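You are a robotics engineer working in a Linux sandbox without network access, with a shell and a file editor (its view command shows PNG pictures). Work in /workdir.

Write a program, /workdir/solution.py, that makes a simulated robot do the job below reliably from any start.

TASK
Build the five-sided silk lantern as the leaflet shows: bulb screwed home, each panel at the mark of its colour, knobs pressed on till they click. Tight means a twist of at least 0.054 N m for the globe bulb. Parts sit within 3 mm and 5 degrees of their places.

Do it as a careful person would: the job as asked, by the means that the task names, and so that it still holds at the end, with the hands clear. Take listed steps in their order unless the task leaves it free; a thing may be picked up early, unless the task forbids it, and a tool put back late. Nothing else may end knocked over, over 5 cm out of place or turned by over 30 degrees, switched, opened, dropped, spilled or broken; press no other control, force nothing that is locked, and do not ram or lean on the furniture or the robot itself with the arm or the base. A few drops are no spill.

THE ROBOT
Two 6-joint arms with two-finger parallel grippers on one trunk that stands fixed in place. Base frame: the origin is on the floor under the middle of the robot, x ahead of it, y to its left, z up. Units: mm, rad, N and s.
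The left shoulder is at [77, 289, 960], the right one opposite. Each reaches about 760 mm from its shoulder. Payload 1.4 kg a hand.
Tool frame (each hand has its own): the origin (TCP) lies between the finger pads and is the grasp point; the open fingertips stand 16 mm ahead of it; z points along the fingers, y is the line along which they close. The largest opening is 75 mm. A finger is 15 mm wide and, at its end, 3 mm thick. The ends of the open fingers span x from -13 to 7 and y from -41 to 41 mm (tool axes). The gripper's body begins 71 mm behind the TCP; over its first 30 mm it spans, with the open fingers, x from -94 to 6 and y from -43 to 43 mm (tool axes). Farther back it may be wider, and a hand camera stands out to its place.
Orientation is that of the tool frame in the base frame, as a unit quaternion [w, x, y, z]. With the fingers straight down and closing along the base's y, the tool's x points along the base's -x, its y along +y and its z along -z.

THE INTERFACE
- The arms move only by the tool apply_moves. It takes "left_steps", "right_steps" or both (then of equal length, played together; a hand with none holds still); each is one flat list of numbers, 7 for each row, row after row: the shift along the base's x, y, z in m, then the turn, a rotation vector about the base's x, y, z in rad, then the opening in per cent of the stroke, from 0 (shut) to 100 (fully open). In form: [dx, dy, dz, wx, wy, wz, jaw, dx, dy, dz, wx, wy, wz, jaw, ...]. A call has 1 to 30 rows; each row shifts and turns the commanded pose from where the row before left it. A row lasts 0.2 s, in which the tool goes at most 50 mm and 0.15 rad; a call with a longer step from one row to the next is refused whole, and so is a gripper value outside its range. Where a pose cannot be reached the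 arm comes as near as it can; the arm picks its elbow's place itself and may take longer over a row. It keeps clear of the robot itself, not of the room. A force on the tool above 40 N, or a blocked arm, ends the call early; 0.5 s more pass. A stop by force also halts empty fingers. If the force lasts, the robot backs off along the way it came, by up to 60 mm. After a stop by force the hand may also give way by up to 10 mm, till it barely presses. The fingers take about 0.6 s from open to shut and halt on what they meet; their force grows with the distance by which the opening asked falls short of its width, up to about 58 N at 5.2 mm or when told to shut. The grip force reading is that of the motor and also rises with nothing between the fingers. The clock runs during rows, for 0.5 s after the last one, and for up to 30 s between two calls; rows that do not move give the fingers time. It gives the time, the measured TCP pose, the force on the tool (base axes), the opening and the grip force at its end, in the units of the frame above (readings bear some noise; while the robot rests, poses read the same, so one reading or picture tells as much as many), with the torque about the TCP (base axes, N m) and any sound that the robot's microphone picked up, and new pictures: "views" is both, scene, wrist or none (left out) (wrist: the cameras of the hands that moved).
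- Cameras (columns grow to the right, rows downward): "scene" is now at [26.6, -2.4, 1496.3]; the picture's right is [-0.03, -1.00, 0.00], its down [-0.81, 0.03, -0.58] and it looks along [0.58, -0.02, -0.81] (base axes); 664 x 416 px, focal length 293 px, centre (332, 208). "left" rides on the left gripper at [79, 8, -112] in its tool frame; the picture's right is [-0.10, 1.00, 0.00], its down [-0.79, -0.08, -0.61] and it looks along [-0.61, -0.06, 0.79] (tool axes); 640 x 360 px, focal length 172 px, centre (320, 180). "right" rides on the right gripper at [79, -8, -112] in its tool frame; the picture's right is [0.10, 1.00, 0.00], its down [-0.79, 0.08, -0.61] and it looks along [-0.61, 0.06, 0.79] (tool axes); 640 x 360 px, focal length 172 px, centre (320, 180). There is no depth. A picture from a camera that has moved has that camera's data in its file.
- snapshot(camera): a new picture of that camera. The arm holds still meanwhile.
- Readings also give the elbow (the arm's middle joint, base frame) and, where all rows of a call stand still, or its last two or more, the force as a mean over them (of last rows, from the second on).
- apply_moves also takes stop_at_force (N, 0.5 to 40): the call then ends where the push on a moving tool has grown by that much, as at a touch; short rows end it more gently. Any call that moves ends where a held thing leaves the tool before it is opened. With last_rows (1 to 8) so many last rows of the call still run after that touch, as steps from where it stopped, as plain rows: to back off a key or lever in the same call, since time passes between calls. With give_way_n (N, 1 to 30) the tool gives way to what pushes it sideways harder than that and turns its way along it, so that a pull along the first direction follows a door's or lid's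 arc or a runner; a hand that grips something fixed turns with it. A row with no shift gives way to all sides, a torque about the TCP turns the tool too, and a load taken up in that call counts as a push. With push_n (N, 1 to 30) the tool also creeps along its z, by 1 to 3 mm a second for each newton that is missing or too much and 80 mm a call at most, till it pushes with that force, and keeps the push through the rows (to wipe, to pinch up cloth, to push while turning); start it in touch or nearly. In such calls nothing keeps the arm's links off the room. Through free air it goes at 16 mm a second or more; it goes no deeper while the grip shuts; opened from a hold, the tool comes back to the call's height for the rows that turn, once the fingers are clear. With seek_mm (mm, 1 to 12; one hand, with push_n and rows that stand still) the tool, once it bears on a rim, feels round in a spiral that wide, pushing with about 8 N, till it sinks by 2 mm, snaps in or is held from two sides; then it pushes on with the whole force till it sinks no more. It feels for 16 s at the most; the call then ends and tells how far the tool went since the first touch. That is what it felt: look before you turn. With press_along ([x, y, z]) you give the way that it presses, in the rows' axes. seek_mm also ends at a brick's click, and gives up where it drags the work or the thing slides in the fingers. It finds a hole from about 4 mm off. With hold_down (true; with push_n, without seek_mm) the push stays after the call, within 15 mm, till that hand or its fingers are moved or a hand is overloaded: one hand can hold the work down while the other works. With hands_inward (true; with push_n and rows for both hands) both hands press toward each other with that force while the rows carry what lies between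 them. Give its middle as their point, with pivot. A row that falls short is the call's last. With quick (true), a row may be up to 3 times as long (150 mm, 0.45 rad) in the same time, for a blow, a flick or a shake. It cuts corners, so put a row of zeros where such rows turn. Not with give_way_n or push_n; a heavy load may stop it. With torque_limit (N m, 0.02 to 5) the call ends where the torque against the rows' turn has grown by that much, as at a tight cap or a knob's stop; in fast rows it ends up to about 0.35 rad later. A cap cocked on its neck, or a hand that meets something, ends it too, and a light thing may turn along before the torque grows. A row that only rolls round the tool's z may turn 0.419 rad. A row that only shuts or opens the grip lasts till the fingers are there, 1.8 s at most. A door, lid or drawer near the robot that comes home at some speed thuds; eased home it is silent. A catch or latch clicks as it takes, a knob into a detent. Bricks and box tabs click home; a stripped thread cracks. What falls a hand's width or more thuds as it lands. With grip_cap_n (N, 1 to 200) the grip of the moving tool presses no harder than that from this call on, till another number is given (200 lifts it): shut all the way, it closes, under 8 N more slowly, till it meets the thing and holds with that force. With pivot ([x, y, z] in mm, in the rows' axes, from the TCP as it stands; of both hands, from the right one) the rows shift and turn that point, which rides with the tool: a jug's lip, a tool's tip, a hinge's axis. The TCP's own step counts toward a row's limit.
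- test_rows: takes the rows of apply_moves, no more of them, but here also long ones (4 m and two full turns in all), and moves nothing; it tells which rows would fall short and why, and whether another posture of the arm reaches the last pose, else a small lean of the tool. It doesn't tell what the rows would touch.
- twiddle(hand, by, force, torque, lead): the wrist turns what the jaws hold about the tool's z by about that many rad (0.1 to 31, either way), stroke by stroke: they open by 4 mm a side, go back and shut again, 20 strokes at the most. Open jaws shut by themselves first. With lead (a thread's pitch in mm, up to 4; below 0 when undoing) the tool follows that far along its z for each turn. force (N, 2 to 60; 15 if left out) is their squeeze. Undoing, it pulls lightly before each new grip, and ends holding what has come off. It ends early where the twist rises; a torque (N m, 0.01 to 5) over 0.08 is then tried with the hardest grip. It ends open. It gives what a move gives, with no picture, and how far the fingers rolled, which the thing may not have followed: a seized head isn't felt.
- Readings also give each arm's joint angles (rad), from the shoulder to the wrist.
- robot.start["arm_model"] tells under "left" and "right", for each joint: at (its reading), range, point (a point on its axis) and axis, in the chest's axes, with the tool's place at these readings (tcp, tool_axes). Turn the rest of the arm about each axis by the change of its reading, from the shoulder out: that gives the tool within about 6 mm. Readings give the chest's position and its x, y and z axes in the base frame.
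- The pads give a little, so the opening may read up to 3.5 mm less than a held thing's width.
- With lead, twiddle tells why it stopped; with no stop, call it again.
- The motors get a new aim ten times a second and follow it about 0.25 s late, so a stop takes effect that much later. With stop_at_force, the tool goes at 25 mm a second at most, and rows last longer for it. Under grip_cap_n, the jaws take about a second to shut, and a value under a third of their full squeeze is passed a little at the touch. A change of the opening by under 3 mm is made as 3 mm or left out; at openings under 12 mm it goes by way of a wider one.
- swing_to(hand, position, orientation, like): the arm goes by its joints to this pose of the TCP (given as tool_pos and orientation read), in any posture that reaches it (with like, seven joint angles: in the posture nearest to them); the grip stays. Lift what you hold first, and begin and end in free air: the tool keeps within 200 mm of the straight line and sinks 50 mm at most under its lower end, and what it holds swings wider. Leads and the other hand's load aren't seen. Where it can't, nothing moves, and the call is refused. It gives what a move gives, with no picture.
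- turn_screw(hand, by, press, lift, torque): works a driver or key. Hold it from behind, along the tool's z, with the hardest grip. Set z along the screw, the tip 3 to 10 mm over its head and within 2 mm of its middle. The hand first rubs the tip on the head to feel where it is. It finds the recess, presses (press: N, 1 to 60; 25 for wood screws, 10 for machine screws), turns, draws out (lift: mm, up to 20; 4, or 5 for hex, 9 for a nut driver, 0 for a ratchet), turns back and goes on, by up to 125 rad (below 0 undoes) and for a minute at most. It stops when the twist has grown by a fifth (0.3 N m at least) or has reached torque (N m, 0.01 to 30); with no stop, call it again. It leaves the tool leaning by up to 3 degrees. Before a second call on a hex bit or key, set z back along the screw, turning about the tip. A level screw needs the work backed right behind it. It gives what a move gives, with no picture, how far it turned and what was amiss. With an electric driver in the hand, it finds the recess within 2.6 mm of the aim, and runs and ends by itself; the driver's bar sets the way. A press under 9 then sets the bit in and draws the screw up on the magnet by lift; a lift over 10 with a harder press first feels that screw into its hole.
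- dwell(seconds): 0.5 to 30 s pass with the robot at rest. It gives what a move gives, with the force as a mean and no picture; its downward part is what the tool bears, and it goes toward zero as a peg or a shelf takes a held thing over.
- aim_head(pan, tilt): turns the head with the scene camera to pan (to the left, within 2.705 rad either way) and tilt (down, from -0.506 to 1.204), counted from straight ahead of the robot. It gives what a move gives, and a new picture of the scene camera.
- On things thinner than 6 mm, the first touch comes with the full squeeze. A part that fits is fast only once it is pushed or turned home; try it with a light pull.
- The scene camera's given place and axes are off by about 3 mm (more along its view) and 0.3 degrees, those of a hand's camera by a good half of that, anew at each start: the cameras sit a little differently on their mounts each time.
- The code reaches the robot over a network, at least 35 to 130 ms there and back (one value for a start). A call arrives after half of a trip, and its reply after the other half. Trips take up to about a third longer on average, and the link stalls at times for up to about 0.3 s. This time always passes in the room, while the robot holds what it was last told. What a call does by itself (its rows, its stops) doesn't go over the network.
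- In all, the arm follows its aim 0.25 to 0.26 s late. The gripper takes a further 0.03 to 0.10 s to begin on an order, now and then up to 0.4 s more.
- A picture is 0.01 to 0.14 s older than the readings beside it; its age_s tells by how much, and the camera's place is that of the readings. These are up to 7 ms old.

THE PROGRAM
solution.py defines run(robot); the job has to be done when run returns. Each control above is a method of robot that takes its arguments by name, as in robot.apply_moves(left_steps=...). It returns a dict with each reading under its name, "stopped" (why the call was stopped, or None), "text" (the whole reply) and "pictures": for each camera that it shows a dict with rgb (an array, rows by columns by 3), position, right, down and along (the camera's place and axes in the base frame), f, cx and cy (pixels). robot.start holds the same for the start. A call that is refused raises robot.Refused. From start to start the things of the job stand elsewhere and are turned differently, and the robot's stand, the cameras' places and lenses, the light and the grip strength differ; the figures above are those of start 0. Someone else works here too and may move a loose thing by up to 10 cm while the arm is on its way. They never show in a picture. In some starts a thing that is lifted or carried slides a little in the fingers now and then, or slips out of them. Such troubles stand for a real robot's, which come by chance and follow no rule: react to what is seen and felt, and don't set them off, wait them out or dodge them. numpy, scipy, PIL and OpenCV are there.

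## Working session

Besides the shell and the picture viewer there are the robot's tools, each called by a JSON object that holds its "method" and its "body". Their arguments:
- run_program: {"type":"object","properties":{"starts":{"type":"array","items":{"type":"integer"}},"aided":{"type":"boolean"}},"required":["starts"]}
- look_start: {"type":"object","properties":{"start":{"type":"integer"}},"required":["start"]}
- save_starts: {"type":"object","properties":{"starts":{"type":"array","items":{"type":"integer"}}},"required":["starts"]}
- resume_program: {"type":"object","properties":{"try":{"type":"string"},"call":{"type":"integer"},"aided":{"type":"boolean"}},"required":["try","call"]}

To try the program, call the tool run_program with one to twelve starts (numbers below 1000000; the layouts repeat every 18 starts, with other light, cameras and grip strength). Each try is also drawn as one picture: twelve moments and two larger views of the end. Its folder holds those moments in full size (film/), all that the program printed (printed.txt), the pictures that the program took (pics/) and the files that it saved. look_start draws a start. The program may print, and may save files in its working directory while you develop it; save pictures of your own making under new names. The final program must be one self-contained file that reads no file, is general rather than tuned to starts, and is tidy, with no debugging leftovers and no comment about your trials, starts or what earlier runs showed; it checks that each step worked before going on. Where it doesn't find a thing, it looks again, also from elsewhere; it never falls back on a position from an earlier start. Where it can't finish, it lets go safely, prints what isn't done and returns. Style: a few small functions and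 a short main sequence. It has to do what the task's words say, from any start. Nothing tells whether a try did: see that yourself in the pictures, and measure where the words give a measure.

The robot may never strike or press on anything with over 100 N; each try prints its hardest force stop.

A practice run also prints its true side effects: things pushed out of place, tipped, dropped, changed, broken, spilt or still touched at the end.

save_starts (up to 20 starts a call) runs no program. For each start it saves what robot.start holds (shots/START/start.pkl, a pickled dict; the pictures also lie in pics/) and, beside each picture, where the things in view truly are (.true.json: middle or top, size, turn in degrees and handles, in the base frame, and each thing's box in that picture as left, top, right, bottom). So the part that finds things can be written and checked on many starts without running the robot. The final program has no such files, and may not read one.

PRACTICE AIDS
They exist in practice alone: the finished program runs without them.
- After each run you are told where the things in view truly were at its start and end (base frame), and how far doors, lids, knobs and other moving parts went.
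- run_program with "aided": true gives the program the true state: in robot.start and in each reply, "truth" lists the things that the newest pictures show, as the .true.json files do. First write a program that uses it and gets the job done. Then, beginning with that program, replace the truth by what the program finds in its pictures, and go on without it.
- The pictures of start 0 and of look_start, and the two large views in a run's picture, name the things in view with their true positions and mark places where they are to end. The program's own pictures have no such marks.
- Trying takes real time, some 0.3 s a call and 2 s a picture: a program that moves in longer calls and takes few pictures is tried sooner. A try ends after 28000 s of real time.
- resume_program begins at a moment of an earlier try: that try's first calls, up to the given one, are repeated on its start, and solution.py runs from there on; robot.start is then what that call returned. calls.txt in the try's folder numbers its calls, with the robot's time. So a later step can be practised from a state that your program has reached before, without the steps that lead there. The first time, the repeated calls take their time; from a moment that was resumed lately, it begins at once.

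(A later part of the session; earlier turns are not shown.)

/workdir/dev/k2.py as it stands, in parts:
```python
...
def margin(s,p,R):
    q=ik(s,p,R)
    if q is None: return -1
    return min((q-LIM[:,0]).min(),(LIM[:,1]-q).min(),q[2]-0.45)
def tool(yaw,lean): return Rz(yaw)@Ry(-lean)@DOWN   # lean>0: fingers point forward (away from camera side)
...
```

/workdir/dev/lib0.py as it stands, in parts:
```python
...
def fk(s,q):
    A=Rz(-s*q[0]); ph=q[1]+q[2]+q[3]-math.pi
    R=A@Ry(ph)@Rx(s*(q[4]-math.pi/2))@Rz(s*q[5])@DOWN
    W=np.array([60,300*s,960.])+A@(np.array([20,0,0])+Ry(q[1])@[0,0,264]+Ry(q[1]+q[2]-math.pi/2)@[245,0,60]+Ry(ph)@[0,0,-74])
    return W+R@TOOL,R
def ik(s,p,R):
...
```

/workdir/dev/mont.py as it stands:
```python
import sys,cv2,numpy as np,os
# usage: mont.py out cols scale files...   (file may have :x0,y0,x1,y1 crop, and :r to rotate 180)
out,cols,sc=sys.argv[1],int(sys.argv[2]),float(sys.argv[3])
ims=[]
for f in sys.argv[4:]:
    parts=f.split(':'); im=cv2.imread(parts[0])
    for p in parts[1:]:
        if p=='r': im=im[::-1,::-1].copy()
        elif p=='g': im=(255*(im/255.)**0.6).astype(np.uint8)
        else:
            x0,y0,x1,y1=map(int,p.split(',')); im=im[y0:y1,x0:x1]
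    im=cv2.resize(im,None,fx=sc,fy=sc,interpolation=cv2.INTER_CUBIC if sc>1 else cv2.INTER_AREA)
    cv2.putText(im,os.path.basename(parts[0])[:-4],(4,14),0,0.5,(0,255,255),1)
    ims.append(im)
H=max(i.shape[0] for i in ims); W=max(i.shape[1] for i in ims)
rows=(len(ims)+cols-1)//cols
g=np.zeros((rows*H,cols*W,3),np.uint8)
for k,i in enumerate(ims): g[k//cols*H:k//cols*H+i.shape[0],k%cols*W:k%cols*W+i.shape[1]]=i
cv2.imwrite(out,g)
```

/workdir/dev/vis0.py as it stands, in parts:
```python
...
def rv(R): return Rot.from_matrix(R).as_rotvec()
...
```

```bash
cd /workdir; grep "RES" runs/006_start1/printed.txt; grep -A1 dither runs/006_start1/printed.txt | grep "   e"; P=runs/006_start1/pics; ls $P | grep png | tr '\n' ' ';  python3 dev/mont.py tmp/b.png 2 2.5 $(ls $P/*left.png | tail -2 | sed 's/$/:130,0,510,300:g:r/')
```

```text
RES settle [[1.54, 0.07, 0.72], [0.94, 1.27, 1.52], [0.46, 0.93, 0.08], [1.06, 1.27, 0.28], [1.64, 0.47, 0.32]]
RES dither1 [[2.83, 2.06, 4.02], [1.67, 0.81, 1.23], [1.03, 1.01, 1.59]]
RES dither2 [[1.52, 1.69, 2.8], [0.39, 0.31, 0.98], [0.86, 0.62, 0.85]]
   e [3.1 2.4 9.  2.5 4.4 5.2] [-3.4 -0.8 -3.9]
   e [ -1.1   5.  -12.8   3.3  -0.2  -2.9] [2.7 0.7 1.8]
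   e [-0.9  2.7  2.  -0.6 -2.2 -4.9] [-0.3 -0.5 -1.7]
   e [ 1.4  7.   9.7 -0.7 -3.4 -2.6] [-3.  -0.2 -5.2]
   e [-0.8  0.2 -4.9  1.5 -1.8 -0.5] [1.  0.4 1.2]
   e [-0.1  0.1  5.2 -4.3  2.3  2.4] [-0.2 -0.5 -1.3]
   e [-1.7  4.1  8.6 -0.5  3.9  0.7] [-1.5 -2.9 -3.6]
   e [-0.2 -2.9  8.3 -0.8 -0.3 -0.2] [-1.7 -1.4 -1.1]
   e [-1.6 -1.4 -5.9 -0.7 -1.2  0.7] [2. 1. 2.]
   e [-2.  -2.1 13.4 -1.1  3.9 -0.7] [-3.  -2.8 -3.1]
   e [ 0.7  3.6 -1.9 -0.   0.5 -0.9] [ 0.5  0.3 -0.6]
   e [ 4.1 -1.9 -2.6  0.7  0.4  5.2] [0.  1.6 1.1]
   e [-4.  -1.5 11.6 -3.7 -2.6 -1.1] [-0.9 -2.4 -2.6]
   e [ 1.9 -2.1 -0.5  1.6  1.5 -1.1] [-0.4  0.1  1. ]
   e [-1.   0.7  2.4 -3.9  1.   4. ] [ 0.5 -0.1 -0.8]
   e [ 0.1  5.5  8.6 -4.5  1.4 -1.9] [-2.2 -1.5 -4. ]
   e [-0.8 -3.4  2.6 -0.8 -1.1 -2.8] [-0.3 -0.4  0.7]
   e [ 0.6  5.4 -5.4  2.5 -2.8  5.1] [ 0.1  1.  -0.7]
   e [-2.   5.7  1.6  2.5  0.  -3.2] [-0.5 -1.4 -2.3]
   e [ 0.1 -3.8  0.4 -2.   0.   1.8] [0.5 0.3 1.1]
   e [ 0.4 -4.4  4.9  1.9 -0.2  0.8] [-1.4 -0.7  0.3]
   e [-2.1 -2.2 10.5 -4.4 -3.4 -4.2] [-1.8 -1.3 -1.7]
   e [ 0.4  2.1  0.8 -3.   0.4  1.9] [ 0.3  0.4 -1.1]
   e [-0.5  0.2 -5.6  4.2  0.8  0.8] [ 0.8 -0.   1.3]
000_left.png 000_right.png 000_scene.png 072_left.png 075_left.png 084_right.png 085_right.png 091_right.png 096_right.png 097_right.png 098_right.png 099_right.png 
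```

View /workdir/tmp/b.png

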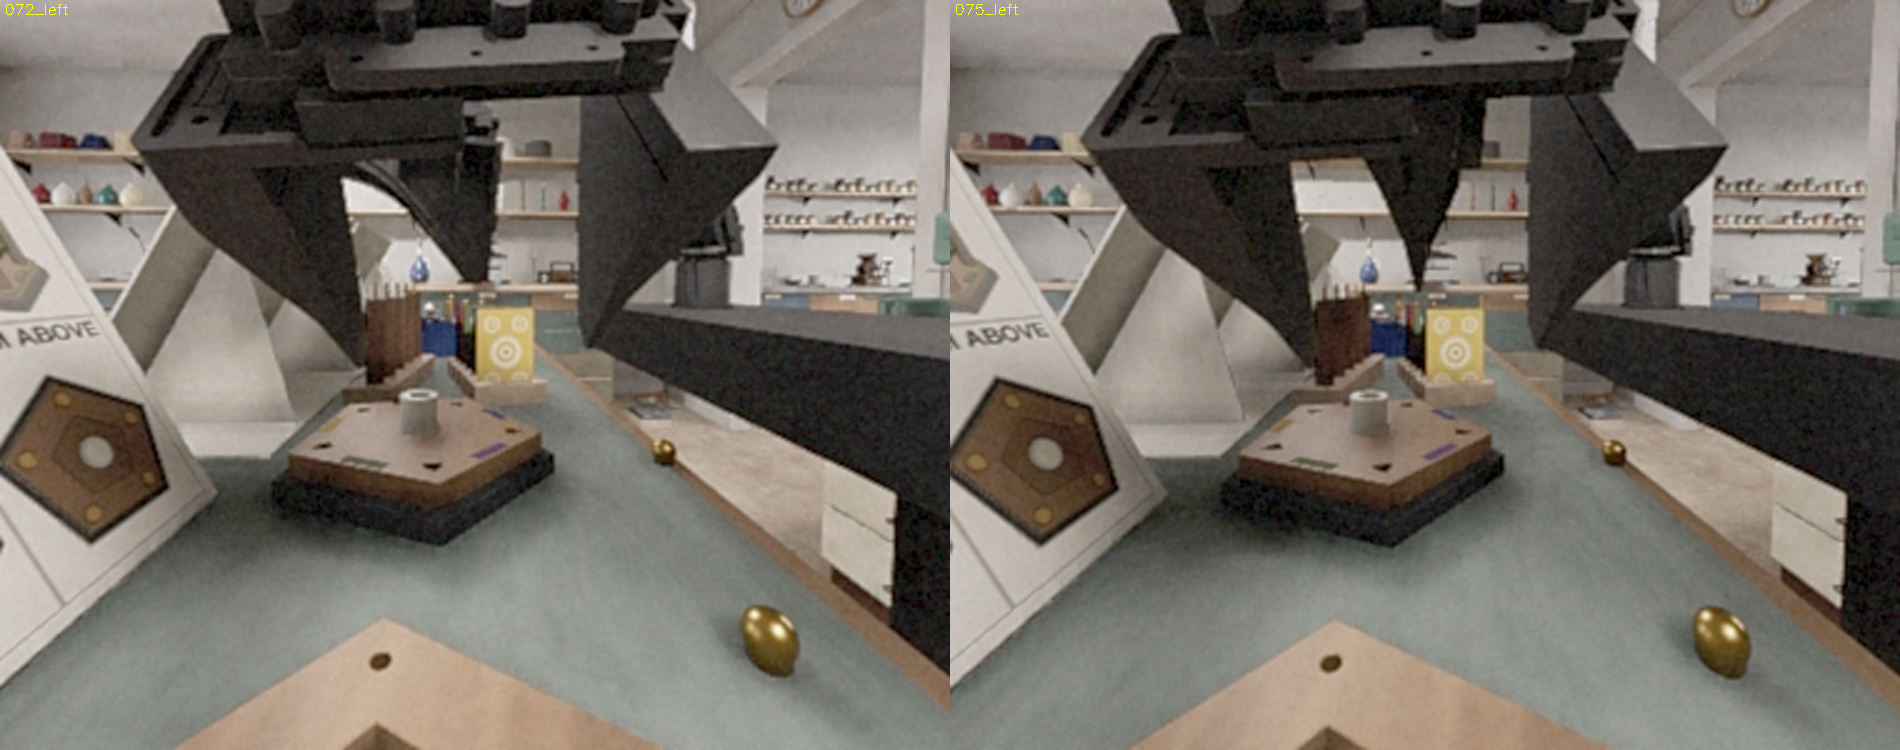

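```bash
cd /workdir
cat > dev/a7.py <<'EOF'
import sys; sys.path.insert(0,'dev')
from vis0 import *
np.set_printoptions(precision=2,suppress=True,linewidth=170)
def jac(s,q):
    p,R=fk(s,q); return np.array([(lambda a:np.r_[(a[0]-p)/1000,rv(a[1]@R.T)])(fk(s,q+1e-5*e))/1e-5 for e in np.eye(6)]).T
X=[];Y=[]
for f in ('004','006'):
    for r in pickle.load(open(f'runs/{f}_start1/log.pkl','rb'))[1:]:
        if r['side']!='right' or r['tag']=='swing': continue
        q=np.array(r['right_joint angles'])[[0,1,3,4,5,6]]; qc=ik(-1,r['cp'],r['cR'])
        X.append(qc-q); Y.append(-jac(-1,q).T@np.r_[r['right_wrist_force'],r['right_wrist_torque']])
X=np.array(X);Y=np.array(Y)
for j in range(6):
    k=np.polyfit(X[:,j],Y[:,j],1); print(j,k,np.std(Y[:,j]-np.polyval(k,X[:,j])).round(3),X[:,j].min().round(3),X[:,j].max().round(3))
EOF
python3 dev/a7.py; grep -A16 "start 0$" tmp/layouts.txt >/dev/null; python3 - <<'EOF'
import json,numpy as np
for s in range(18):
    T={}
    for c in ['scene','left','right']:
        for t in json.load(open(f'/workdir/shots/{s}/pics/000_{c}.true.json'))['things']: T[(t['name'],tuple(t['centre']))]=t
    T=list(T.values())
    def pol(t,sd): d=np.array(t['centre'][:2])-[60,300*sd]; return '%3d@%4d'%(np.hypot(*d),np.degrees(np.arctan2(d[1],d[0])))
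    g=lambda n:[t for t in T if n in t['name']]
    P=sorted(g('post'),key=lambda t:-t['centre'][1]); N=sorted(g('panel'),key=lambda t:-t['centre'][1])
    print('%2d'%s,'base R',pol(g('base')[0],-1),'L',pol(g('base')[0],1),'| posts',pol(P[0],-1),pol(P[-1],-1),'%4d'%P[0]['yaw'],'| panels',pol(N[0],-1),pol(N[-1],-1),'%3d'%N[0]['yaw'],'| ring',pol(g('ring')[0],1),'| bulb',pol(g('bulb')[0],1),'%4d'%g('bulb')[0]['yaw'],''.join(t['name'][0] for t in N))
EOF
```

```text
0 [26.57 -0.05] 0.212 -0.022 0.01
1 [38.2  -0.01] 0.678 -0.09 0.032
2 [32.62  0.16] 0.275 -0.069 0.017
3 [7.77 0.03] 0.345 -0.067 0.097
4 [3. 0.] 0.097 -0.023 0.047
5 [ 1.58 -0.  ] 0.041 -0.034 0.041
 0 base R 549@  27 L 597@ -35 | posts 555@   8 544@ -10  175 | panels 385@   6 370@ -14 -10 | ring 534@ -13 | bulb 507@   6  150 ybgrp
 1 base R 369@  30 L 520@ -52 | posts 396@   2 401@ -23  172 | panels 239@  -3 309@ -29  12 | ring 364@ -26 | bulb 331@   2  115 ybgrp
 2 base R 344@  19 L 585@ -56 | posts 455@  -6 506@ -26  180 | panels 326@ -15 389@ -35   1 | ring 460@ -29 | bulb 388@  -7   75 ybgrp
 3 base R 328@  26 L 538@ -57 | posts 389@  -5 447@ -29 -179 | panels 244@  -2 307@ -29  10 | ring 393@ -25 | bulb 243@  -5  -57 ybgrp
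 4 base R 549@  38 L 498@ -30 | posts 513@  13 510@  -6 -177 | panels 364@  23 398@   3  27 | ring 463@  -1 | bulb 455@  15 -120 ybgrp
 5 base R 378@  31 L 515@ -51 | posts 427@   1 481@ -20 -172 | panels 263@  -6 320@ -31   5 | ring 442@ -25 | bulb 396@  -1  -93 ybgrp
 6 base R 308@  32 L 508@ -59 | posts 391@  -6 425@ -31  172 | panels 260@ -13 310@ -40  -7 | ring 402@ -26 | bulb 232@  -4  178 ybgrp
 7 base R 461@  26 L 571@ -43 | posts 487@   1 502@ -19  176 | panels 311@   5 382@ -14  25 | ring 468@ -13 | bulb 486@   5  124 ybgrp
 8 base R 390@  31 L 519@ -49 | posts 388@   8 393@ -18  176 | panels 256@ -13 321@ -37   2 | ring 381@ -27 | bulb 228@  -1  -65 ybgrp
 9 base R 453@  36 L 495@ -42 | posts 509@   6 495@ -14  172 | panels 365@   7 354@ -14  -8 | ring 456@  -8 | bulb 467@  13   62 ybgrp
10 base R 484@  36 L 500@ -38 | posts 462@  17 423@  -5  173 | panels 300@  19 322@  -6  16 | ring 412@  -8 | bulb 336@   9 -100 ybgrp
11 base R 466@  22 L 601@ -44 | posts 489@   3 499@ -17  176 | panels 276@   5 313@ -21   7 | ring 489@ -25 | bulb 477@   0  112 ybgrp
12 base R 470@  52 L 365@ -38 | posts 430@  32 394@   7 -172 | panels 292@  38 267@  10  14 | ring 331@   1 | bulb 424@  23  -29 ybgrp
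13 base R 308@  29 L 523@ -59 | posts 351@  -1 423@ -26 -171 | panels 241@  -4 253@ -36 -16 | ring 384@ -25 | bulb 248@   2   84 ybgrp
14 base R 419@  27 L 549@ -47 | posts 411@   0 471@ -21 -171 | panels 274@   6 301@ -20   4 | ring 409@ -14 | bulb 274@  21  156 ybgrp
15 base R 435@  42 L 446@ -43 | posts 388@  14 407@ -11 -172 | panels 258@  14 284@ -14  10 | ring 369@ -12 | bulb 363@  12 -130 ybgrp
16 base R 454@  36 L 493@ -42 | posts 487@   5 511@ -15 -177 | panels 311@  11 330@ -13   6 | ring 467@ -14 | bulb 490@   5   94 ybgrp
17 base R 503@  37 L 496@ -36 | posts 526@  17 502@  -2  180 | panels 425@  20 344@   3 -23 | ring 504@  -2 | bulb 530@  12 -108 ybgrp
```

```bash
cd /workdir; cat >> dev/a7.py <<'EOF'
np.set_printoptions(precision=2,suppress=True,linewidth=170)
for j in range(6):
    o=np.argsort(X[:,j]); e=np.array([-200,-60,-45,-32,-24,-16,-10,-5,0,5,10,16,24,32,45,60,200])/1000
    print(j,' '.join('%d:%.2f'%(1000*X[m,j].mean(),Y[m,j].mean()) for a,b in zip(e,e[1:]) for m in [(X[:,j]>=a)&(X[:,j]<b)] if m.any()))
EOF
python3 dev/a7.py | tail -6
```

```text
0 -22:-1.65 -5:0.03 -2:-0.10 2:0.01 6:0.08
1 -82:-4.65 -55:-3.85 -39:-2.08 -26:0.07 -19:-0.03 -12:-0.27 -7:-0.01 -2:0.04 2:-0.04 7:-0.12 12:0.12 18:0.14 27:0.09
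2 -67:-2.50 -55:-1.99 -35:-0.69 -27:-0.87 -20:-0.43 -12:-0.10 -7:-0.05 -1:0.08 2:0.25 8:0.39 12:0.44 16:0.59
3 -67:-0.83 -18:0.19 -12:-0.03 -7:0.29 -2:0.10 2:-0.01 7:-0.15 12:-0.07 16:-0.31 28:-0.10 43:0.27 50:0.11 80:1.16
4 -19:-0.05 -12:0.07 -7:-0.02 -3:-0.01 2:0.01 6:0.02 14:0.02 17:-0.05 26:-0.17 46:0.62
5 -33:0.00 -25:-0.04 -17:0.06 -12:-0.03 -6:-0.04 -2:-0.00 2:-0.00 7:0.02 11:0.02 17:0.01 36:0.07
```

```bash
cd /workdir; cat > dev/a8.py <<'EOF'
import sys; sys.path.insert(0,'dev')
from k2 import *
rad=np.radians
print('panel: best margin over lean, rows r, cols plane azimuth (z=975 and 995)')
for z in (975,995):
  for r in (250,300,350,400,450,500,550):
    row=[]
    for az in (0,18,36,45,54,63,72,81,90):
        b=max((min(margin(-1,np.array([60+r,-300,zz]),tool(rad(y),rad(l))) for zz in (z,z-55,z-110)),y,l) for l in range(-20,46,5) for y in (az,az-180))
        row.append('%5.2f/%4d/%3d'%b)
    print(z,r,*row)
print('post: max turn for rack r / hole r with one grasp (margin .08)')
for rr in (400,460,510,555):
    row=[]
    for rh in (300,400,450,500,550):
        best=(-1,0)
        for l in range(-15,50,5):
            a=[y for y in range(-120,121,5) if min(margin(-1,np.array([60+rr,-300,z]),tool(rad(y),rad(l))) for z in (860,905))>.08]
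            b=[y for y in range(-120,121,5) if min(margin(-1,np.array([60+rh,-300,z]),tool(rad(y),rad(l))) for z in (875,930))>.08]
            if a and b: best=max(best,(max(b)-min(a),l))
        row.append('%4d/%3d'%best)
    print(rr,*row)
EOF
python3 dev/a8.py
```

```text
panel: best margin over lean, rows r, cols plane azimuth (z=975 and 995)
975 250  0.56/   0/ 20  0.56/  18/ 25  0.55/  36/ 25  0.54/  45/ 30  0.53/  54/ 40  0.41/  63/ 40  0.31/  72/ 25  0.26/ -99/-15  0.24/  90/  0
975 300  0.68/   0/ 25  0.66/  18/ 25  0.66/  36/ 30  0.66/  45/ 35  0.65/  54/ 45  0.49/  63/ 45  0.34/  72/ 35  0.27/ -99/-20  0.23/  90/  0
975 350  0.80/   0/ 30  0.77/  18/ 30  0.77/  36/ 35  0.76/  45/ 45  0.70/  54/ 45  0.53/  63/ 45  0.35/  72/ 45  0.24/ -99/-20  0.19/  90/  0
975 400  0.92/   0/ 35  0.88/  18/ 35  0.88/  36/ 45  0.86/  45/ 45  0.70/  54/ 45  0.52/  63/ 45  0.32/  72/ 45  0.18/ -99/-20  0.10/  90/  0
975 450  1.02/   0/ 40  1.00/  18/ 45  0.95/  36/ 45  0.83/  45/ 45  0.66/  54/ 45  0.47/  63/ 45  0.24/  72/ 45  0.04/ -99/-20 -0.09/  90/ -5
975 500  1.12/   0/ 45  1.06/  18/ 45  0.89/  36/ 45  0.75/  45/ 45  0.57/  54/ 45  0.34/  63/ 45  0.04/  72/ 45 -1.00/  81/ 45 -1.00/  90/ 45
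975 550  0.84/   0/ 45  0.78/  18/ 45  0.60/  36/ 45  0.44/  45/ 45  0.15/  54/ 45 -1.00/  63/ 45 -1.00/  72/ 45 -1.00/  81/ 45 -1.00/  90/ 45
995 250  0.56/   0/ 25  0.54/  18/ 30  0.53/  36/ 35  0.53/  45/ 40  0.47/  54/ 45  0.33/  63/ 40  0.23/  72/ 25  0.18/ -99/-15  0.16/  90/  0
995 300  0.69/   0/ 30  0.67/  18/ 30  0.66/  36/ 35  0.64/  45/ 40  0.57/  54/ 45  0.41/  63/ 45  0.26/  72/ 35  0.19/ -99/-20  0.15/  90/  0
995 350  0.78/   0/ 35  0.80/  18/ 35  0.78/  36/ 40  0.76/  45/ 45  0.62/  54/ 45  0.45/  63/ 45  0.27/  72/ 45  0.17/ -99/-20  0.11/  90/  0
995 400  0.88/   0/ 40  0.91/  18/ 40  0.90/  36/ 45  0.78/  45/ 45  0.62/  54/ 45  0.44/  63/ 45  0.24/  72/ 45  0.10/ -99/-20  0.01/  90/ -5
995 450  1.00/   0/ 45  1.03/  18/ 45  0.88/  36/ 45  0.75/  45/ 45  0.58/  54/ 45  0.39/  63/ 45  0.16/  72/ 45 -0.05/ -99/-20 -0.23/  90/ -5
995 500  1.04/   0/ 45  0.98/  18/ 45  0.81/  36/ 45  0.67/  45/ 45  0.49/  54/ 45  0.24/  63/ 45 -1.00/  72/ 45 -1.00/  81/ 45 -1.00/  90/ 45
995 550  0.76/   0/ 45  0.70/  18/ 45  0.50/  36/ 45  0.31/  45/ 45 -1.00/  54/ 45 -1.00/  63/ 45 -1.00/  72/ 45 -1.00/  81/ 45 -1.00/  90/ 45
post: max turn for rack r / hole r with one grasp (margin .08)
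400  240/ -5  240/ -5  240/ -5  240/-10  150/ 45
460  240/-10  240/-10  240/-10  240/-10  145/ 45
510  240/-10  240/-10  240/-10  240/-10  135/ 45
555  150/ 45  150/ 45  145/ 40  135/ 45  120/ 45
```

```bash
cd /workdir
mkdir -p src; cat > src/p1_geom.py <<'EOF'
import itertools
import math

import cv2
import numpy as np
from scipy.spatial import ConvexHull
from scipy.spatial.transform import Rotation

# ---------------------------------------------------------------- geometry (mm, rad, 4x4 poses)

rad = math.radians
FIFTH = 2 * math.pi / 5
UP = np.array([0.0, 0.0, 1.0])


def shift(x=0.0, y=0.0, z=0.0):
    pose = np.eye(4)
    pose[:3, 3] = x, y, z
    return pose


def turn(axis, angle):
    """Turn about x, y or z (0, 1, 2); an array of angles gives an array of poses."""
    i, j = (axis + 1) % 3, (axis + 2) % 3
    pose = np.tile(np.eye(4), np.shape(angle) + (1, 1))
    pose[..., i, i] = pose[..., j, j] = np.cos(angle)
    pose[..., j, i] = np.sin(angle)
    pose[..., i, j] = -np.sin(angle)
    return pose


def inv(pose):
    return np.linalg.inv(pose)


def place(pose, points):
    return np.asarray(points) @ np.swapaxes(pose[..., :3, :3], -1, -2) + (
        pose[..., None, :3, 3] if np.ndim(points) > 1 else pose[..., :3, 3])


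def nudged(pose, twist):
    """The pose shifted by twist[:3] and turned about its own origin by twist[3:], in outer axes."""
    out = pose.copy()
    out[:3, :3] = Rotation.from_rotvec(twist[3:]).as_matrix() @ pose[:3, :3]
    out[:3, 3] += twist[:3]
    return out


def twist_to(a, b):
    return np.r_[b[:3, 3] - a[:3, 3], Rotation.from_matrix(b[:3, :3] @ a[:3, :3].T).as_rotvec()]


def raised(pose, height):
    return shift(z=height) @ pose


def unit(v):
    return v / np.maximum(np.linalg.norm(v, axis=-1, keepdims=True), 1e-9)


def heading(v):
    return math.atan2(v[1], v[0])


def wrapped(angle, period=2 * math.pi):
    return (angle + period / 2) % period - period / 2


def upright(point, yaw=0.0):
    return shift(*point) @ turn(2, yaw)


def pentagon(radius, z=0.0):
    angles = FIFTH * np.arange(5)
    return np.c_[radius * np.cos(angles), radius * np.sin(angles), np.full(5, z)]


def box_corners(xs, ys, zs):
    return np.array(list(itertools.product(xs, ys, zs)), float)


# ---------------------------------------------------------------- arm kinematics

JOINTS = [0, 1, 3, 4, 5, 6]
LIMITS = np.array([[-2.58, -1.53, 0.45, -1.535, 0.04, -2.059], [3.01, 2.05, 3.05, 1.535, 3.1, 2.059]])
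UPPER_ARM, FOREARM, WRIST_DROP = 264.0, (245.0, 60.0), 74.0
TOOL = turn(1, math.pi) @ shift(44.0, 0.0, 166.3)


def hand_pose(point, yaw, lean=0.0):
    """Tool pose with the fingers down and the camera behind; lean tips the fingers towards yaw."""
    return upright(point, yaw) @ turn(1, math.pi - lean)


def shoulder(side):
    return np.array([60.0, 300.0 * side, 960.0])


def links(side, q):
    """Frames of the six joints and of the tool; side is +1 for left, and q may be an array of postures."""
    q = np.moveaxis(np.asarray(q), -1, 0)
    steps = [shift(*shoulder(side)) @ turn(2, -side * q[0]),
             shift(x=20) @ turn(1, q[1]),
             shift(z=UPPER_ARM) @ turn(1, q[2] - math.pi / 2),
             shift(FOREARM[0], 0, FOREARM[1]) @ turn(1, q[3] - math.pi / 2),
             shift(z=-WRIST_DROP) @ turn(0, side * (q[4] - math.pi / 2)),
             turn(2, side * q[5]), TOOL]
    return list(itertools.accumulate(steps, np.matmul))


def forward(side, q):
    return links(side, q)[-1]


def jacobian(side, q):
    *frames, tool = links(side, q)
    axes = [f[:3, k] * s for f, k, s in zip(frames, (2, 1, 1, 1, 0, 2), (-side, 1, 1, 1, side, side))]
    return np.array([np.r_[np.cross(a, tool[:3, 3] - f[:3, 3]), a] for a, f in zip(axes, frames)]).T


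def inverse(side, pose):
    """Joint angles for a tool pose (or an array of them); the arm is stretched where it is too far."""
    wrist = pose @ inv(TOOL)
    x, y, z = np.moveaxis(wrist[..., :3, 3] - shoulder(side), -1, 0)
    azimuth = np.arctan2(y, x)
    m = turn(2, -azimuth) @ wrist
    pitch = np.arctan2(m[..., 0, 2], m[..., 2, 2])
    out, up = np.hypot(x, y) - 20 + WRIST_DROP * np.sin(pitch), z + WRIST_DROP * np.cos(pitch)
    fore = math.hypot(*FOREARM)
    bend = np.arccos(np.clip((out ** 2 + up ** 2 - UPPER_ARM ** 2 - fore ** 2) / (2 * UPPER_ARM * fore), -1, 1))
    q2 = np.arctan2(out, up) - np.arctan2(fore * np.sin(bend), UPPER_ARM + fore * np.cos(bend))
    q3 = bend + heading(FOREARM)
    return np.stack([-side * azimuth, q2, q3, pitch + math.pi - q2 - q3,
                     math.pi / 2 - side * np.arcsin(np.clip(m[..., 1, 2], -1, 1)),
                     side * np.arctan2(m[..., 1, 0], m[..., 1, 1])], -1)


def leeway(q):
    """How far the posture is from the nearest joint limit."""
    return np.minimum(q - LIMITS[0], LIMITS[1] - q).min(-1)


EOF
cat > src/p2_vision.py <<'EOF'
# ---------------------------------------------------------------- pictures

# Hue and its spread (degrees), then the ranges of saturation and brightness, all from log(RGB).
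MATERIALS = {
    "wood": (61, 11, 0.33, 1.1, 3.6, 9.0),
    "walnut": (50, 13, 0.3, 1.4, 2.6, 4.5),
    "brass": (74, 10, 0.75, 9.0, 3.0, 9.0),
    "white": (0, 999, -1.0, 0.26, 4.9, 9.0),
    "black": (0, 999, -1.0, 0.4, 0.0, 3.9),
    "table": (125, 45, -1.0, 0.25, 3.8, 5.2),
    "red": (30, 11, 0.6, 9.0, 2.8, 9.0),
    "yellow": (82, 8, 0.6, 9.0, 3.5, 9.0),
    "green": (135, 22, 0.3, 9.0, 2.8, 9.0),
    "blue": (255, 18, 0.35, 9.0, 2.6, 9.0),
    "purple": (303, 18, 0.35, 9.0, 2.6, 9.0),
}
COLOURS = ("red", "yellow", "green", "blue", "purple")
LAYER = {name: k for k, name in enumerate(MATERIALS)}


def within(value, low, high, soft):
    return np.clip(np.minimum(value - low, high - value) / soft + 0.5, 0, 1)


def tones(rgb):
    r, g, b = np.moveaxis(np.log(rgb + 8), -1, 0)
    warm, sunny = r - g, (r + g - 2 * b) / math.sqrt(3)
    return np.degrees(np.arctan2(sunny, warm)), np.hypot(warm, sunny), (r + g + b) / 3


class Picture:
    """A camera picture with its pose and, for each material, a map of how much a pixel looks like it."""

    def __init__(self, data):
        self.rgb = np.asarray(data["rgb"], np.float32)
        self.focal, self.centre = data["f"], np.array([data["cx"], data["cy"]]) - 0.5
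        self.pose = shift(*data["position"])
        self.pose[:3, :3] = Rotation.from_matrix(np.c_[data["right"], data["down"], data["along"]]).as_matrix()
        hue, saturation, brightness = tones(cv2.GaussianBlur(self.rgb, (0, 0), 0.5))
        self.maps = np.array([np.exp(-0.5 * (wrapped(hue - h, 360) / spread) ** 2)
                              * within(saturation, s0, s1, 0.16) * within(brightness, b0, b1, 0.4)
                              for h, spread, s0, s1, b0, b1 in MATERIALS.values()], np.float32)
        self.maps[:, [0, -1]] = self.maps[:, :, [0, -1]] = 0

    @property
    def eye(self):
        return self.pose[:3, 3]

    def pixels(self, points):
        local = (points - self.eye) @ self.pose[:3, :3]
        return local[..., :2] / np.maximum(local[..., 2:], 1.0) * self.focal + self.centre

    def on_level(self, pixel, z):
        ray = self.pose[:3, :3] @ np.r_[(pixel - self.centre) / self.focal, 1.0]
        return self.eye + ray * (z - self.eye[2]) / ray[2]

    def contains(self, pixels):
        return np.all((pixels > 3) & (pixels < np.array(self.rgb.shape[1::-1]) - 4), -1)

    def likeness(self, layer, pixels):
        height, width = self.maps.shape[1:]
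        u, v = np.moveaxis(pixels + 0.5, -1, 0)
        return self.maps[layer, v.clip(0, height - 1).astype(int), u.clip(0, width - 1).astype(int)]

    def outward(self, points, tangents):
        """Pixels of edge points, and the edges' normals there, pointing away from the material."""
        pixels = self.pixels(points)
        along = unit(self.pixels(points + 0.1 * tangents) - pixels)
        return pixels, np.stack([-along[..., 1], along[..., 0]], -1)

    def find_edges(self, pixels, normals, layers, reach):
        """Offsets along the normals to the nearest steps out of each material, and their quality."""
        steps = np.arange(-reach - 2, reach + 2.01, 0.5)
        line = pixels[:, None] + steps[:, None] * normals[:, None]
        beside = (normals[:, ::-1] * [0.7, -0.7])[:, None]
        profile = sum(cv2.remap(self.rgb, (line + k * beside).astype(np.float32), None, cv2.INTER_CUBIC,
                                borderMode=cv2.BORDER_REPLICATE) for k in (-1, 0, 1)) / 3
        like = self.likeness(layers[:, None], line)
        slope = np.linalg.norm(profile[:, 2:] - profile[:, :-2], axis=2)
        before, peak, after = slope[:, 1:-3], slope[:, 2:-2], slope[:, 3:-1]
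        quality = ((peak >= before) & (peak >= after) & (peak > 5)) * peak / (peak + 15) \
            * like[:, :-6] * (1.25 - like[:, 6:]) * np.exp(-0.5 * (steps[3:-3] / reach) ** 2)
        rows, best = np.arange(len(pixels)), quality.argmax(1)
        a, b, c = before[rows, best], peak[rows, best], after[rows, best]
        return steps[3:-3][best] + 0.25 * (a - c) / np.minimum(a - 2 * b + c, -1e-6), quality[rows, best]


# ---------------------------------------------------------------- shapes, and fitting them to pictures

def solid(points):
    """A convex body that hides what is behind it, as its bounding planes."""
    return np.unique(ConvexHull(points).equations.round(6), axis=0)


def hidden(points, eye, solids):
    mask = np.zeros(len(points), bool)
    for planes in solids:
        start = points @ planes[:, :3].T + planes[:, 3]
        rate = (eye - points) @ planes[:, :3].T
        cross = -start / np.where(np.abs(rate) < 1e-9, 1e-9, rate)
        enter = np.where(rate <= -1e-9, cross, 0).max(1)
        mask |= np.maximum(enter, 0) < np.where(rate > -1e-9, cross, 1).min(1)
    return mask


class Shape:
    """The edges that a thing shows, each with the material on its left, and the bodies that it is made of."""

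    def __init__(self):
        self.edges, self.lathes, self.bodies = [], [], []

    def face(self, corners, material, step=2.5, cut_out=False, sides=None):
        """A flat face, counter-clockwise from outside; cut_out makes it a patch within that material."""
        corners = np.asarray(corners, float)
        normal = unit(np.cross(corners - corners.mean(0), np.roll(corners, -1, 0) - corners.mean(0)).sum(0))
        for k in range(len(corners)) if sides is None else sides:
            a, b = corners[k], corners[(k + 1) % len(corners)]
            count = max(1, round(np.linalg.norm(b - a) / step))
            for part in (np.arange(count) + 1) / (count + 1) if count > 1 else [0.5]:
                self.edges.append([*(a + part * (b - a)), *unit(a - b if cut_out else b - a), *normal, LAYER[material]])
        return self

    def disc(self, centre, radius, material, cut_out=False, facing=1, count=20):
        angles = facing * np.arange(count) * 2 * math.pi / count
        ring = np.c_[np.cos(angles), np.sin(angles), np.zeros(count)] * radius / math.cos(math.pi / count)
        return self.face(ring + centre, material, 1e3, cut_out)

    def lathe(self, profile, material, step=2.5, at=(0, 0)):
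        """A body turned about z, from (height, radius) pairs; only its silhouette counts."""
        for (z0, r0), (z1, r1) in zip(profile, profile[1:]):
            count = max(1, round(math.hypot(z1 - z0, r1 - r0) / step))
            for part in (np.arange(count) + 0.5) / count:
                self.lathes.append([*at, z0 + part * (z1 - z0), r0 + part * (r1 - r0), (r1 - r0) / (z1 - z0),
                                    LAYER[material]])
        return self

    def body(self, points):
        self.bodies.append(solid(points))
        return self

    def round_body(self, profile, at=(0, 0)):
        angles = np.arange(12) * math.pi / 6
        return self.body([[at[0] + r * math.cos(a), at[1] + r * math.sin(a), z] for z, r in profile for a in angles])

    def solids(self, pose, grow=0.0):
        return [planes @ inv(pose) - [0, 0, 0, grow] for planes in self.bodies]

    def outline(self, pose, eye, others=()):
        """Points, tangents and materials of the edges that can be seen from the eye."""
        local = place(inv(pose), eye)
        edges = np.reshape(self.edges, (-1, 10))
        edges = edges[(unit(local - edges[:, :3]) * edges[:, 6:9]).sum(1) > 0.12]
        parts = [edges[:, [0, 1, 2, 3, 4, 5, 9]]]
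        x, y, z, r, slope, layer = np.reshape(self.lathes, (-1, 6)).T
        cosine = (r + slope * (local[2] - z)) / np.hypot(local[0] - x, local[1] - y)
        for sign in (-1, 1):
            angle = np.arctan2(local[1] - y, local[0] - x) + sign * np.arccos(cosine.clip(-1, 1))
            points = np.c_[x + r * np.cos(angle), y + r * np.sin(angle), z]
            tangents = unit(np.cross(local - points, np.c_[np.cos(angle), np.sin(angle), -slope]))
            parts.append(np.c_[points, tangents, layer][np.abs(cosine) < 1])
        found = np.vstack(parts)
        points, tangents = place(pose, found[:, :3]), found[:, 3:6] @ pose[:3, :3].T
        seen = ~hidden(points, eye, self.solids(pose, -0.5) + list(others))
        return points[seen], tangents[seen], found[seen, 6].astype(int)


def search(picture, shape, poses, offsets, others=(), gap=2.0, most=140):
    """The best of the given poses, each tried at every offset, by how well its outline parts the materials."""
    best = (-1.0, poses[0])
    for pose in poses:
        points, tangents, layers = shape.outline(pose, picture.eye, others)
        keep = np.linspace(0, len(points) - 1, min(most, len(points))).astype(int)
        if len(keep) < 8:
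            continue
        pixels, normals = picture.outward(points[keep] + offsets[:, None], tangents[keep])
        scores = (picture.likeness(layers[keep], pixels - gap * normals)
                  - picture.likeness(layers[keep], pixels + gap * normals)).mean(1)
        if scores.max() > best[0]:
            best = scores.max(), shift(*offsets[scores.argmax()]) @ pose
    return best


def grid(reach, step, heights=(0.0,)):
    ticks = np.arange(-(reach // step), reach // step + 1) * step
    return box_corners(ticks, ticks, heights)


def spread(sigmas, axes=None):
    """Covariance of a twist from its standard deviations (mm and degrees) along the axes of a pose."""
    root = np.diag(np.r_[sigmas[:3], np.radians(sigmas[3:])])
    if axes is not None:
        root = np.kron(np.eye(2), axes[:3, :3]) @ root
    return root @ root.T


class Fit:
    """A shape's pose fitted to the edges in some (picture, hiding solids) views, held near an expected pose."""
    EDGE_NOISE = 0.5

    def __init__(self, views, shape, expected, covariance, start=None, reaches=(5, 4, 3, 2, 1.5)):
        self.pose = expected if start is None else start
        prior = np.linalg.inv(covariance)
        for reach in reaches:
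            rows, gaps, quality = map(np.concatenate, zip(*(self.measure(*view, shape, reach) for view in views)))
            step, off = np.zeros(6), twist_to(self.pose, expected)
            for _ in range(5):
                misfit = gaps - rows @ step
                weights = (quality > 0.08) / (1 + (misfit / (0.3 * reach)) ** 2) ** 2 / self.EDGE_NOISE ** 2
                self.information = rows.T * weights @ rows
                step = np.linalg.solve(self.information + prior, rows.T @ (weights * gaps) + prior @ off)
            self.pose = nudged(self.pose, step)
        self.covariance = np.linalg.inv(self.information + prior)
        self.count = int(((quality > 0.08) & (np.abs(misfit) < 0.6)).sum())
        self.share = self.count / max(len(gaps), 20)

    def measure(self, picture, others, shape, reach):
        points, tangents, layers = shape.outline(self.pose, picture.eye, others)
        pixels, normals = picture.outward(points, tangents)
        keep = picture.contains(pixels)
        if not keep.any():
            return np.zeros((0, 6)), np.zeros(0), np.zeros(0)
        points, pixels, normals = points[keep], pixels[keep], normals[keep]
        depth = (points - picture.eye) @ picture.pose[:3, 2]
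        pull = np.c_[normals * picture.focal, -((pixels - picture.centre) * normals).sum(1)] / depth[:, None]
        pull = pull @ picture.pose[:3, :3].T
        rows = np.c_[pull, np.cross(points - self.pose[:3, 3], pull)]
        return (rows, *picture.find_edges(pixels, normals, layers[keep], reach))


EOF
cat > src/p3_parts.py <<'EOF'
# ---------------------------------------------------------------- the parts (origins on their undersides)

DECK, SOCKET_TOP, HOLE_RADIUS = 34.2, 60.0, 73.0
KEY = np.array([[-6.2, -6.3, 0], [0.2, -6.3, 0], [7.55, 0, 0], [0.2, 6.3, 0], [-6.2, 6.3, 0]])


def corner(k):
    return turn(2, k * FIFTH) @ shift(HOLE_RADIUS, 0, DECK)


def side(k):
    """Frame in the middle between posts k and k + 1, with x pointing outwards."""
    return turn(2, (k + 0.5) * FIFTH) @ shift(HOLE_RADIUS * math.cos(FIFTH / 2), 0, DECK)


def base_shape():
    shape = Shape().face(pentagon(95.06, DECK), "wood", 3.0)
    for k in range(5):
        mark = [[65.6, -16, DECK], [75, -16, DECK], [75, 16, DECK], [65.6, 16, DECK]]
        shape.face(place(turn(2, (k + 0.5) * FIFTH), mark), "wood", cut_out=True, sides=(0, 2, 3))
        shape.face(place(corner(k), KEY), "wood", cut_out=True)
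    shape.body(np.r_[pentagon(95.06), pentagon(95.06, DECK)])
    return shape.round_body([(DECK, 18.5), (SOCKET_TOP + 1, 16)])


def gripper_shape(opening):
    """The fingers and the body of a hand, in the tool frame."""
    shape = Shape().body(box_corners((-96, 10), (-50, 50), (-200, -68)))
    for sign in (-1, 1):
        sections = [box_corners((back, 7), (sign * opening / 2, sign * (opening / 2 + thick)), [z])
                    for z, back, thick in ((17, -9, 3), (-10, -26, 9), (-70, -94, 26))]
        shape.body(np.vstack(sections[:2])).body(np.vstack(sections[1:]))
    return shape


BASE = base_shape()


EOF
cat > dev/util.py <<'EOF'
import sys,glob,pickle,os,json,time
_src=''.join(open(f).read() for f in sorted(glob.glob('/workdir/src/p*.py')))
exec(compile(_src,'src','exec'))
np.set_printoptions(precision=2,suppress=True,linewidth=180)
def overlay(pic,items,sc=3,box=None,gamma=0.7,rad=6):
    im=cv2.resize((255*(pic.rgb[:,:,::-1]/255.)**gamma).astype(np.uint8),None,fx=sc,fy=sc,interpolation=cv2.INTER_CUBIC)
    for k,P in enumerate(items):
        if isinstance(P,tuple): P=P[0].outline(P[1],pic.eye,P[2] if len(P)>2 else ())[0]
        for u in pic.pixels(np.array(P,float).reshape(-1,3)):
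            if np.all(np.abs(u)<5000): cv2.circle(im,tuple(((u+.5)*sc*8-4).astype(int)),rad,[(0,255,0),(0,0,255),(255,255,0),(255,0,255)][k%4],-1,cv2.LINE_AA,3)
    if box is not None: box=[int(max(b,0)) for b in box]; im=im[box[1]*sc:box[3]*sc,box[0]*sc:box[2]*sc]
    return im
def sheet(ims,cols,name='/workdir/tmp/a.png'):
    H=max(i.shape[0] for i in ims); W=max(i.shape[1] for i in ims); rows=(len(ims)+cols-1)//cols
    g=np.zeros((rows*H,cols*W,3),np.uint8)
    for k,i in enumerate(ims): g[k//cols*H:k//cols*H+i.shape[0],k%cols*W:k%cols*W+i.shape[1]]=i
    cv2.imwrite(name,g)
def load(n):
    return pickle.load(open(glob.glob(f'/workdir/runs/{int(n):03d}_*/log.pkl')[0],'rb'))
def truth_base(t): return upright(t['centre'],rad(t['yaw']+90))@shift(-10.13,0,-30)
EOF
cat > dev/a9.py <<'EOF'
from util import *
L=load(4); B=truth_base(L[0]['truth'][0]); L=L[1:]
for side,s in(('left',1),('right',-1)):
    Ms=[]
    for st in range(18):
        d=pickle.load(open(f'/workdir/shots/{st}/start.pkl','rb')); m=d['arm_model'][side]
        T=forward(s,np.array(m['at'])[JOINTS]); Ms.append(inv(T)@Picture(d['pictures'][side]).pose)
    Ms=np.array(Ms); print(side,Ms.mean(0).round(4).tolist(),Ms.std(0)[:3,3],Ms.std(0)[:3,:3].max().round(4))
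    M=Ms.mean(0); print(Rotation.from_matrix(M[:3,:3]).as_euler('ZYZ',degrees=True),Rotation.from_matrix(M[:3,:3]).as_euler('ZYX',degrees=True))
ims=[]
for j in (3,9,77):
    pic=Picture(L[j]['pictures']['right']); T=pic.pose@inv(M); occ=gripper_shape(75).solids(T,1.5)
    t=time.time(); sc,P=search(pic,BASE,[B@turn(2,rad(a)) for a in(-6,-3,0,3,6)],grid(36,3),occ); t1=time.time()
    f=Fit([(pic,occ)],BASE,B,spread([30,30,15,5,5,5]),P); print(sc,f.count,f.share,twist_to(B,f.pose)*[1,1,1,57.3,57.3,57.3],np.sqrt(np.diag(f.covariance))*[1,1,1,57.3,57.3,57.3],t1-t,time.time()-t1)
    v,u=np.mgrid[:360:2,:640:2]; X=place(pic.pose,np.c_[(u.ravel()-319.5)/pic.focal,(v.ravel()-179.5)/pic.focal,np.ones(u.size)]*300)
    m=hidden(X,pic.eye,gripper_shape(75).solids(T)).reshape(u.shape); e=m^cv2.erode(m.astype('u1'),None).astype(bool)
    ims.append(overlay(pic,[(BASE,f.pose,occ),X[e.ravel()]],2,(160,0,480,300)))
sheet(ims,3)
EOF
cd dev; python3 a9.py
```

```text
left [[-0.0974, -0.7867, -0.6095, 79.4126], [0.9952, -0.0771, -0.0594, 7.6712], [-0.0003, -0.6124, 0.7905, -112.4134], [0.0, 0.0, 0.0, 1.0]] [0.62 0.6  0.09] 0.0007
[-174.43   37.77  -89.97] [ 95.59   0.02 -37.77]
right [[0.0974, -0.7867, -0.6096, 79.1066], [0.9952, 0.0769, 0.0598, -7.3542], [-0.0002, -0.6125, 0.7905, -111.6199], [0.0, 0.0, 0.0, 1.0]] [0.62 0.61 0.18] 0.0008
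[174.4   37.77 -89.99] [ 84.41   0.01 -37.77]
0.75585335 356 0.9595687331536388 [-4.69 -7.15 -1.06 -1.33  2.81 -3.53] [0.08 0.07 0.13 0.15 0.13 0.04] 0.05028271675109863 0.01366734504699707
0.21709469 121 0.46360153256704983 [-9.23 -8.21 -1.4  -0.87  5.05 -1.74] [0.11 0.09 0.11 0.12 0.1  0.13] 0.04571080207824707 0.01148366928100586
0.677324 353 0.9644808743169399 [-4.81 -5.29 -0.99 -1.18  2.85 -3.32] [0.07 0.07 0.12 0.14 0.12 0.04] 0.04517793655395508 0.012961864471435547
```

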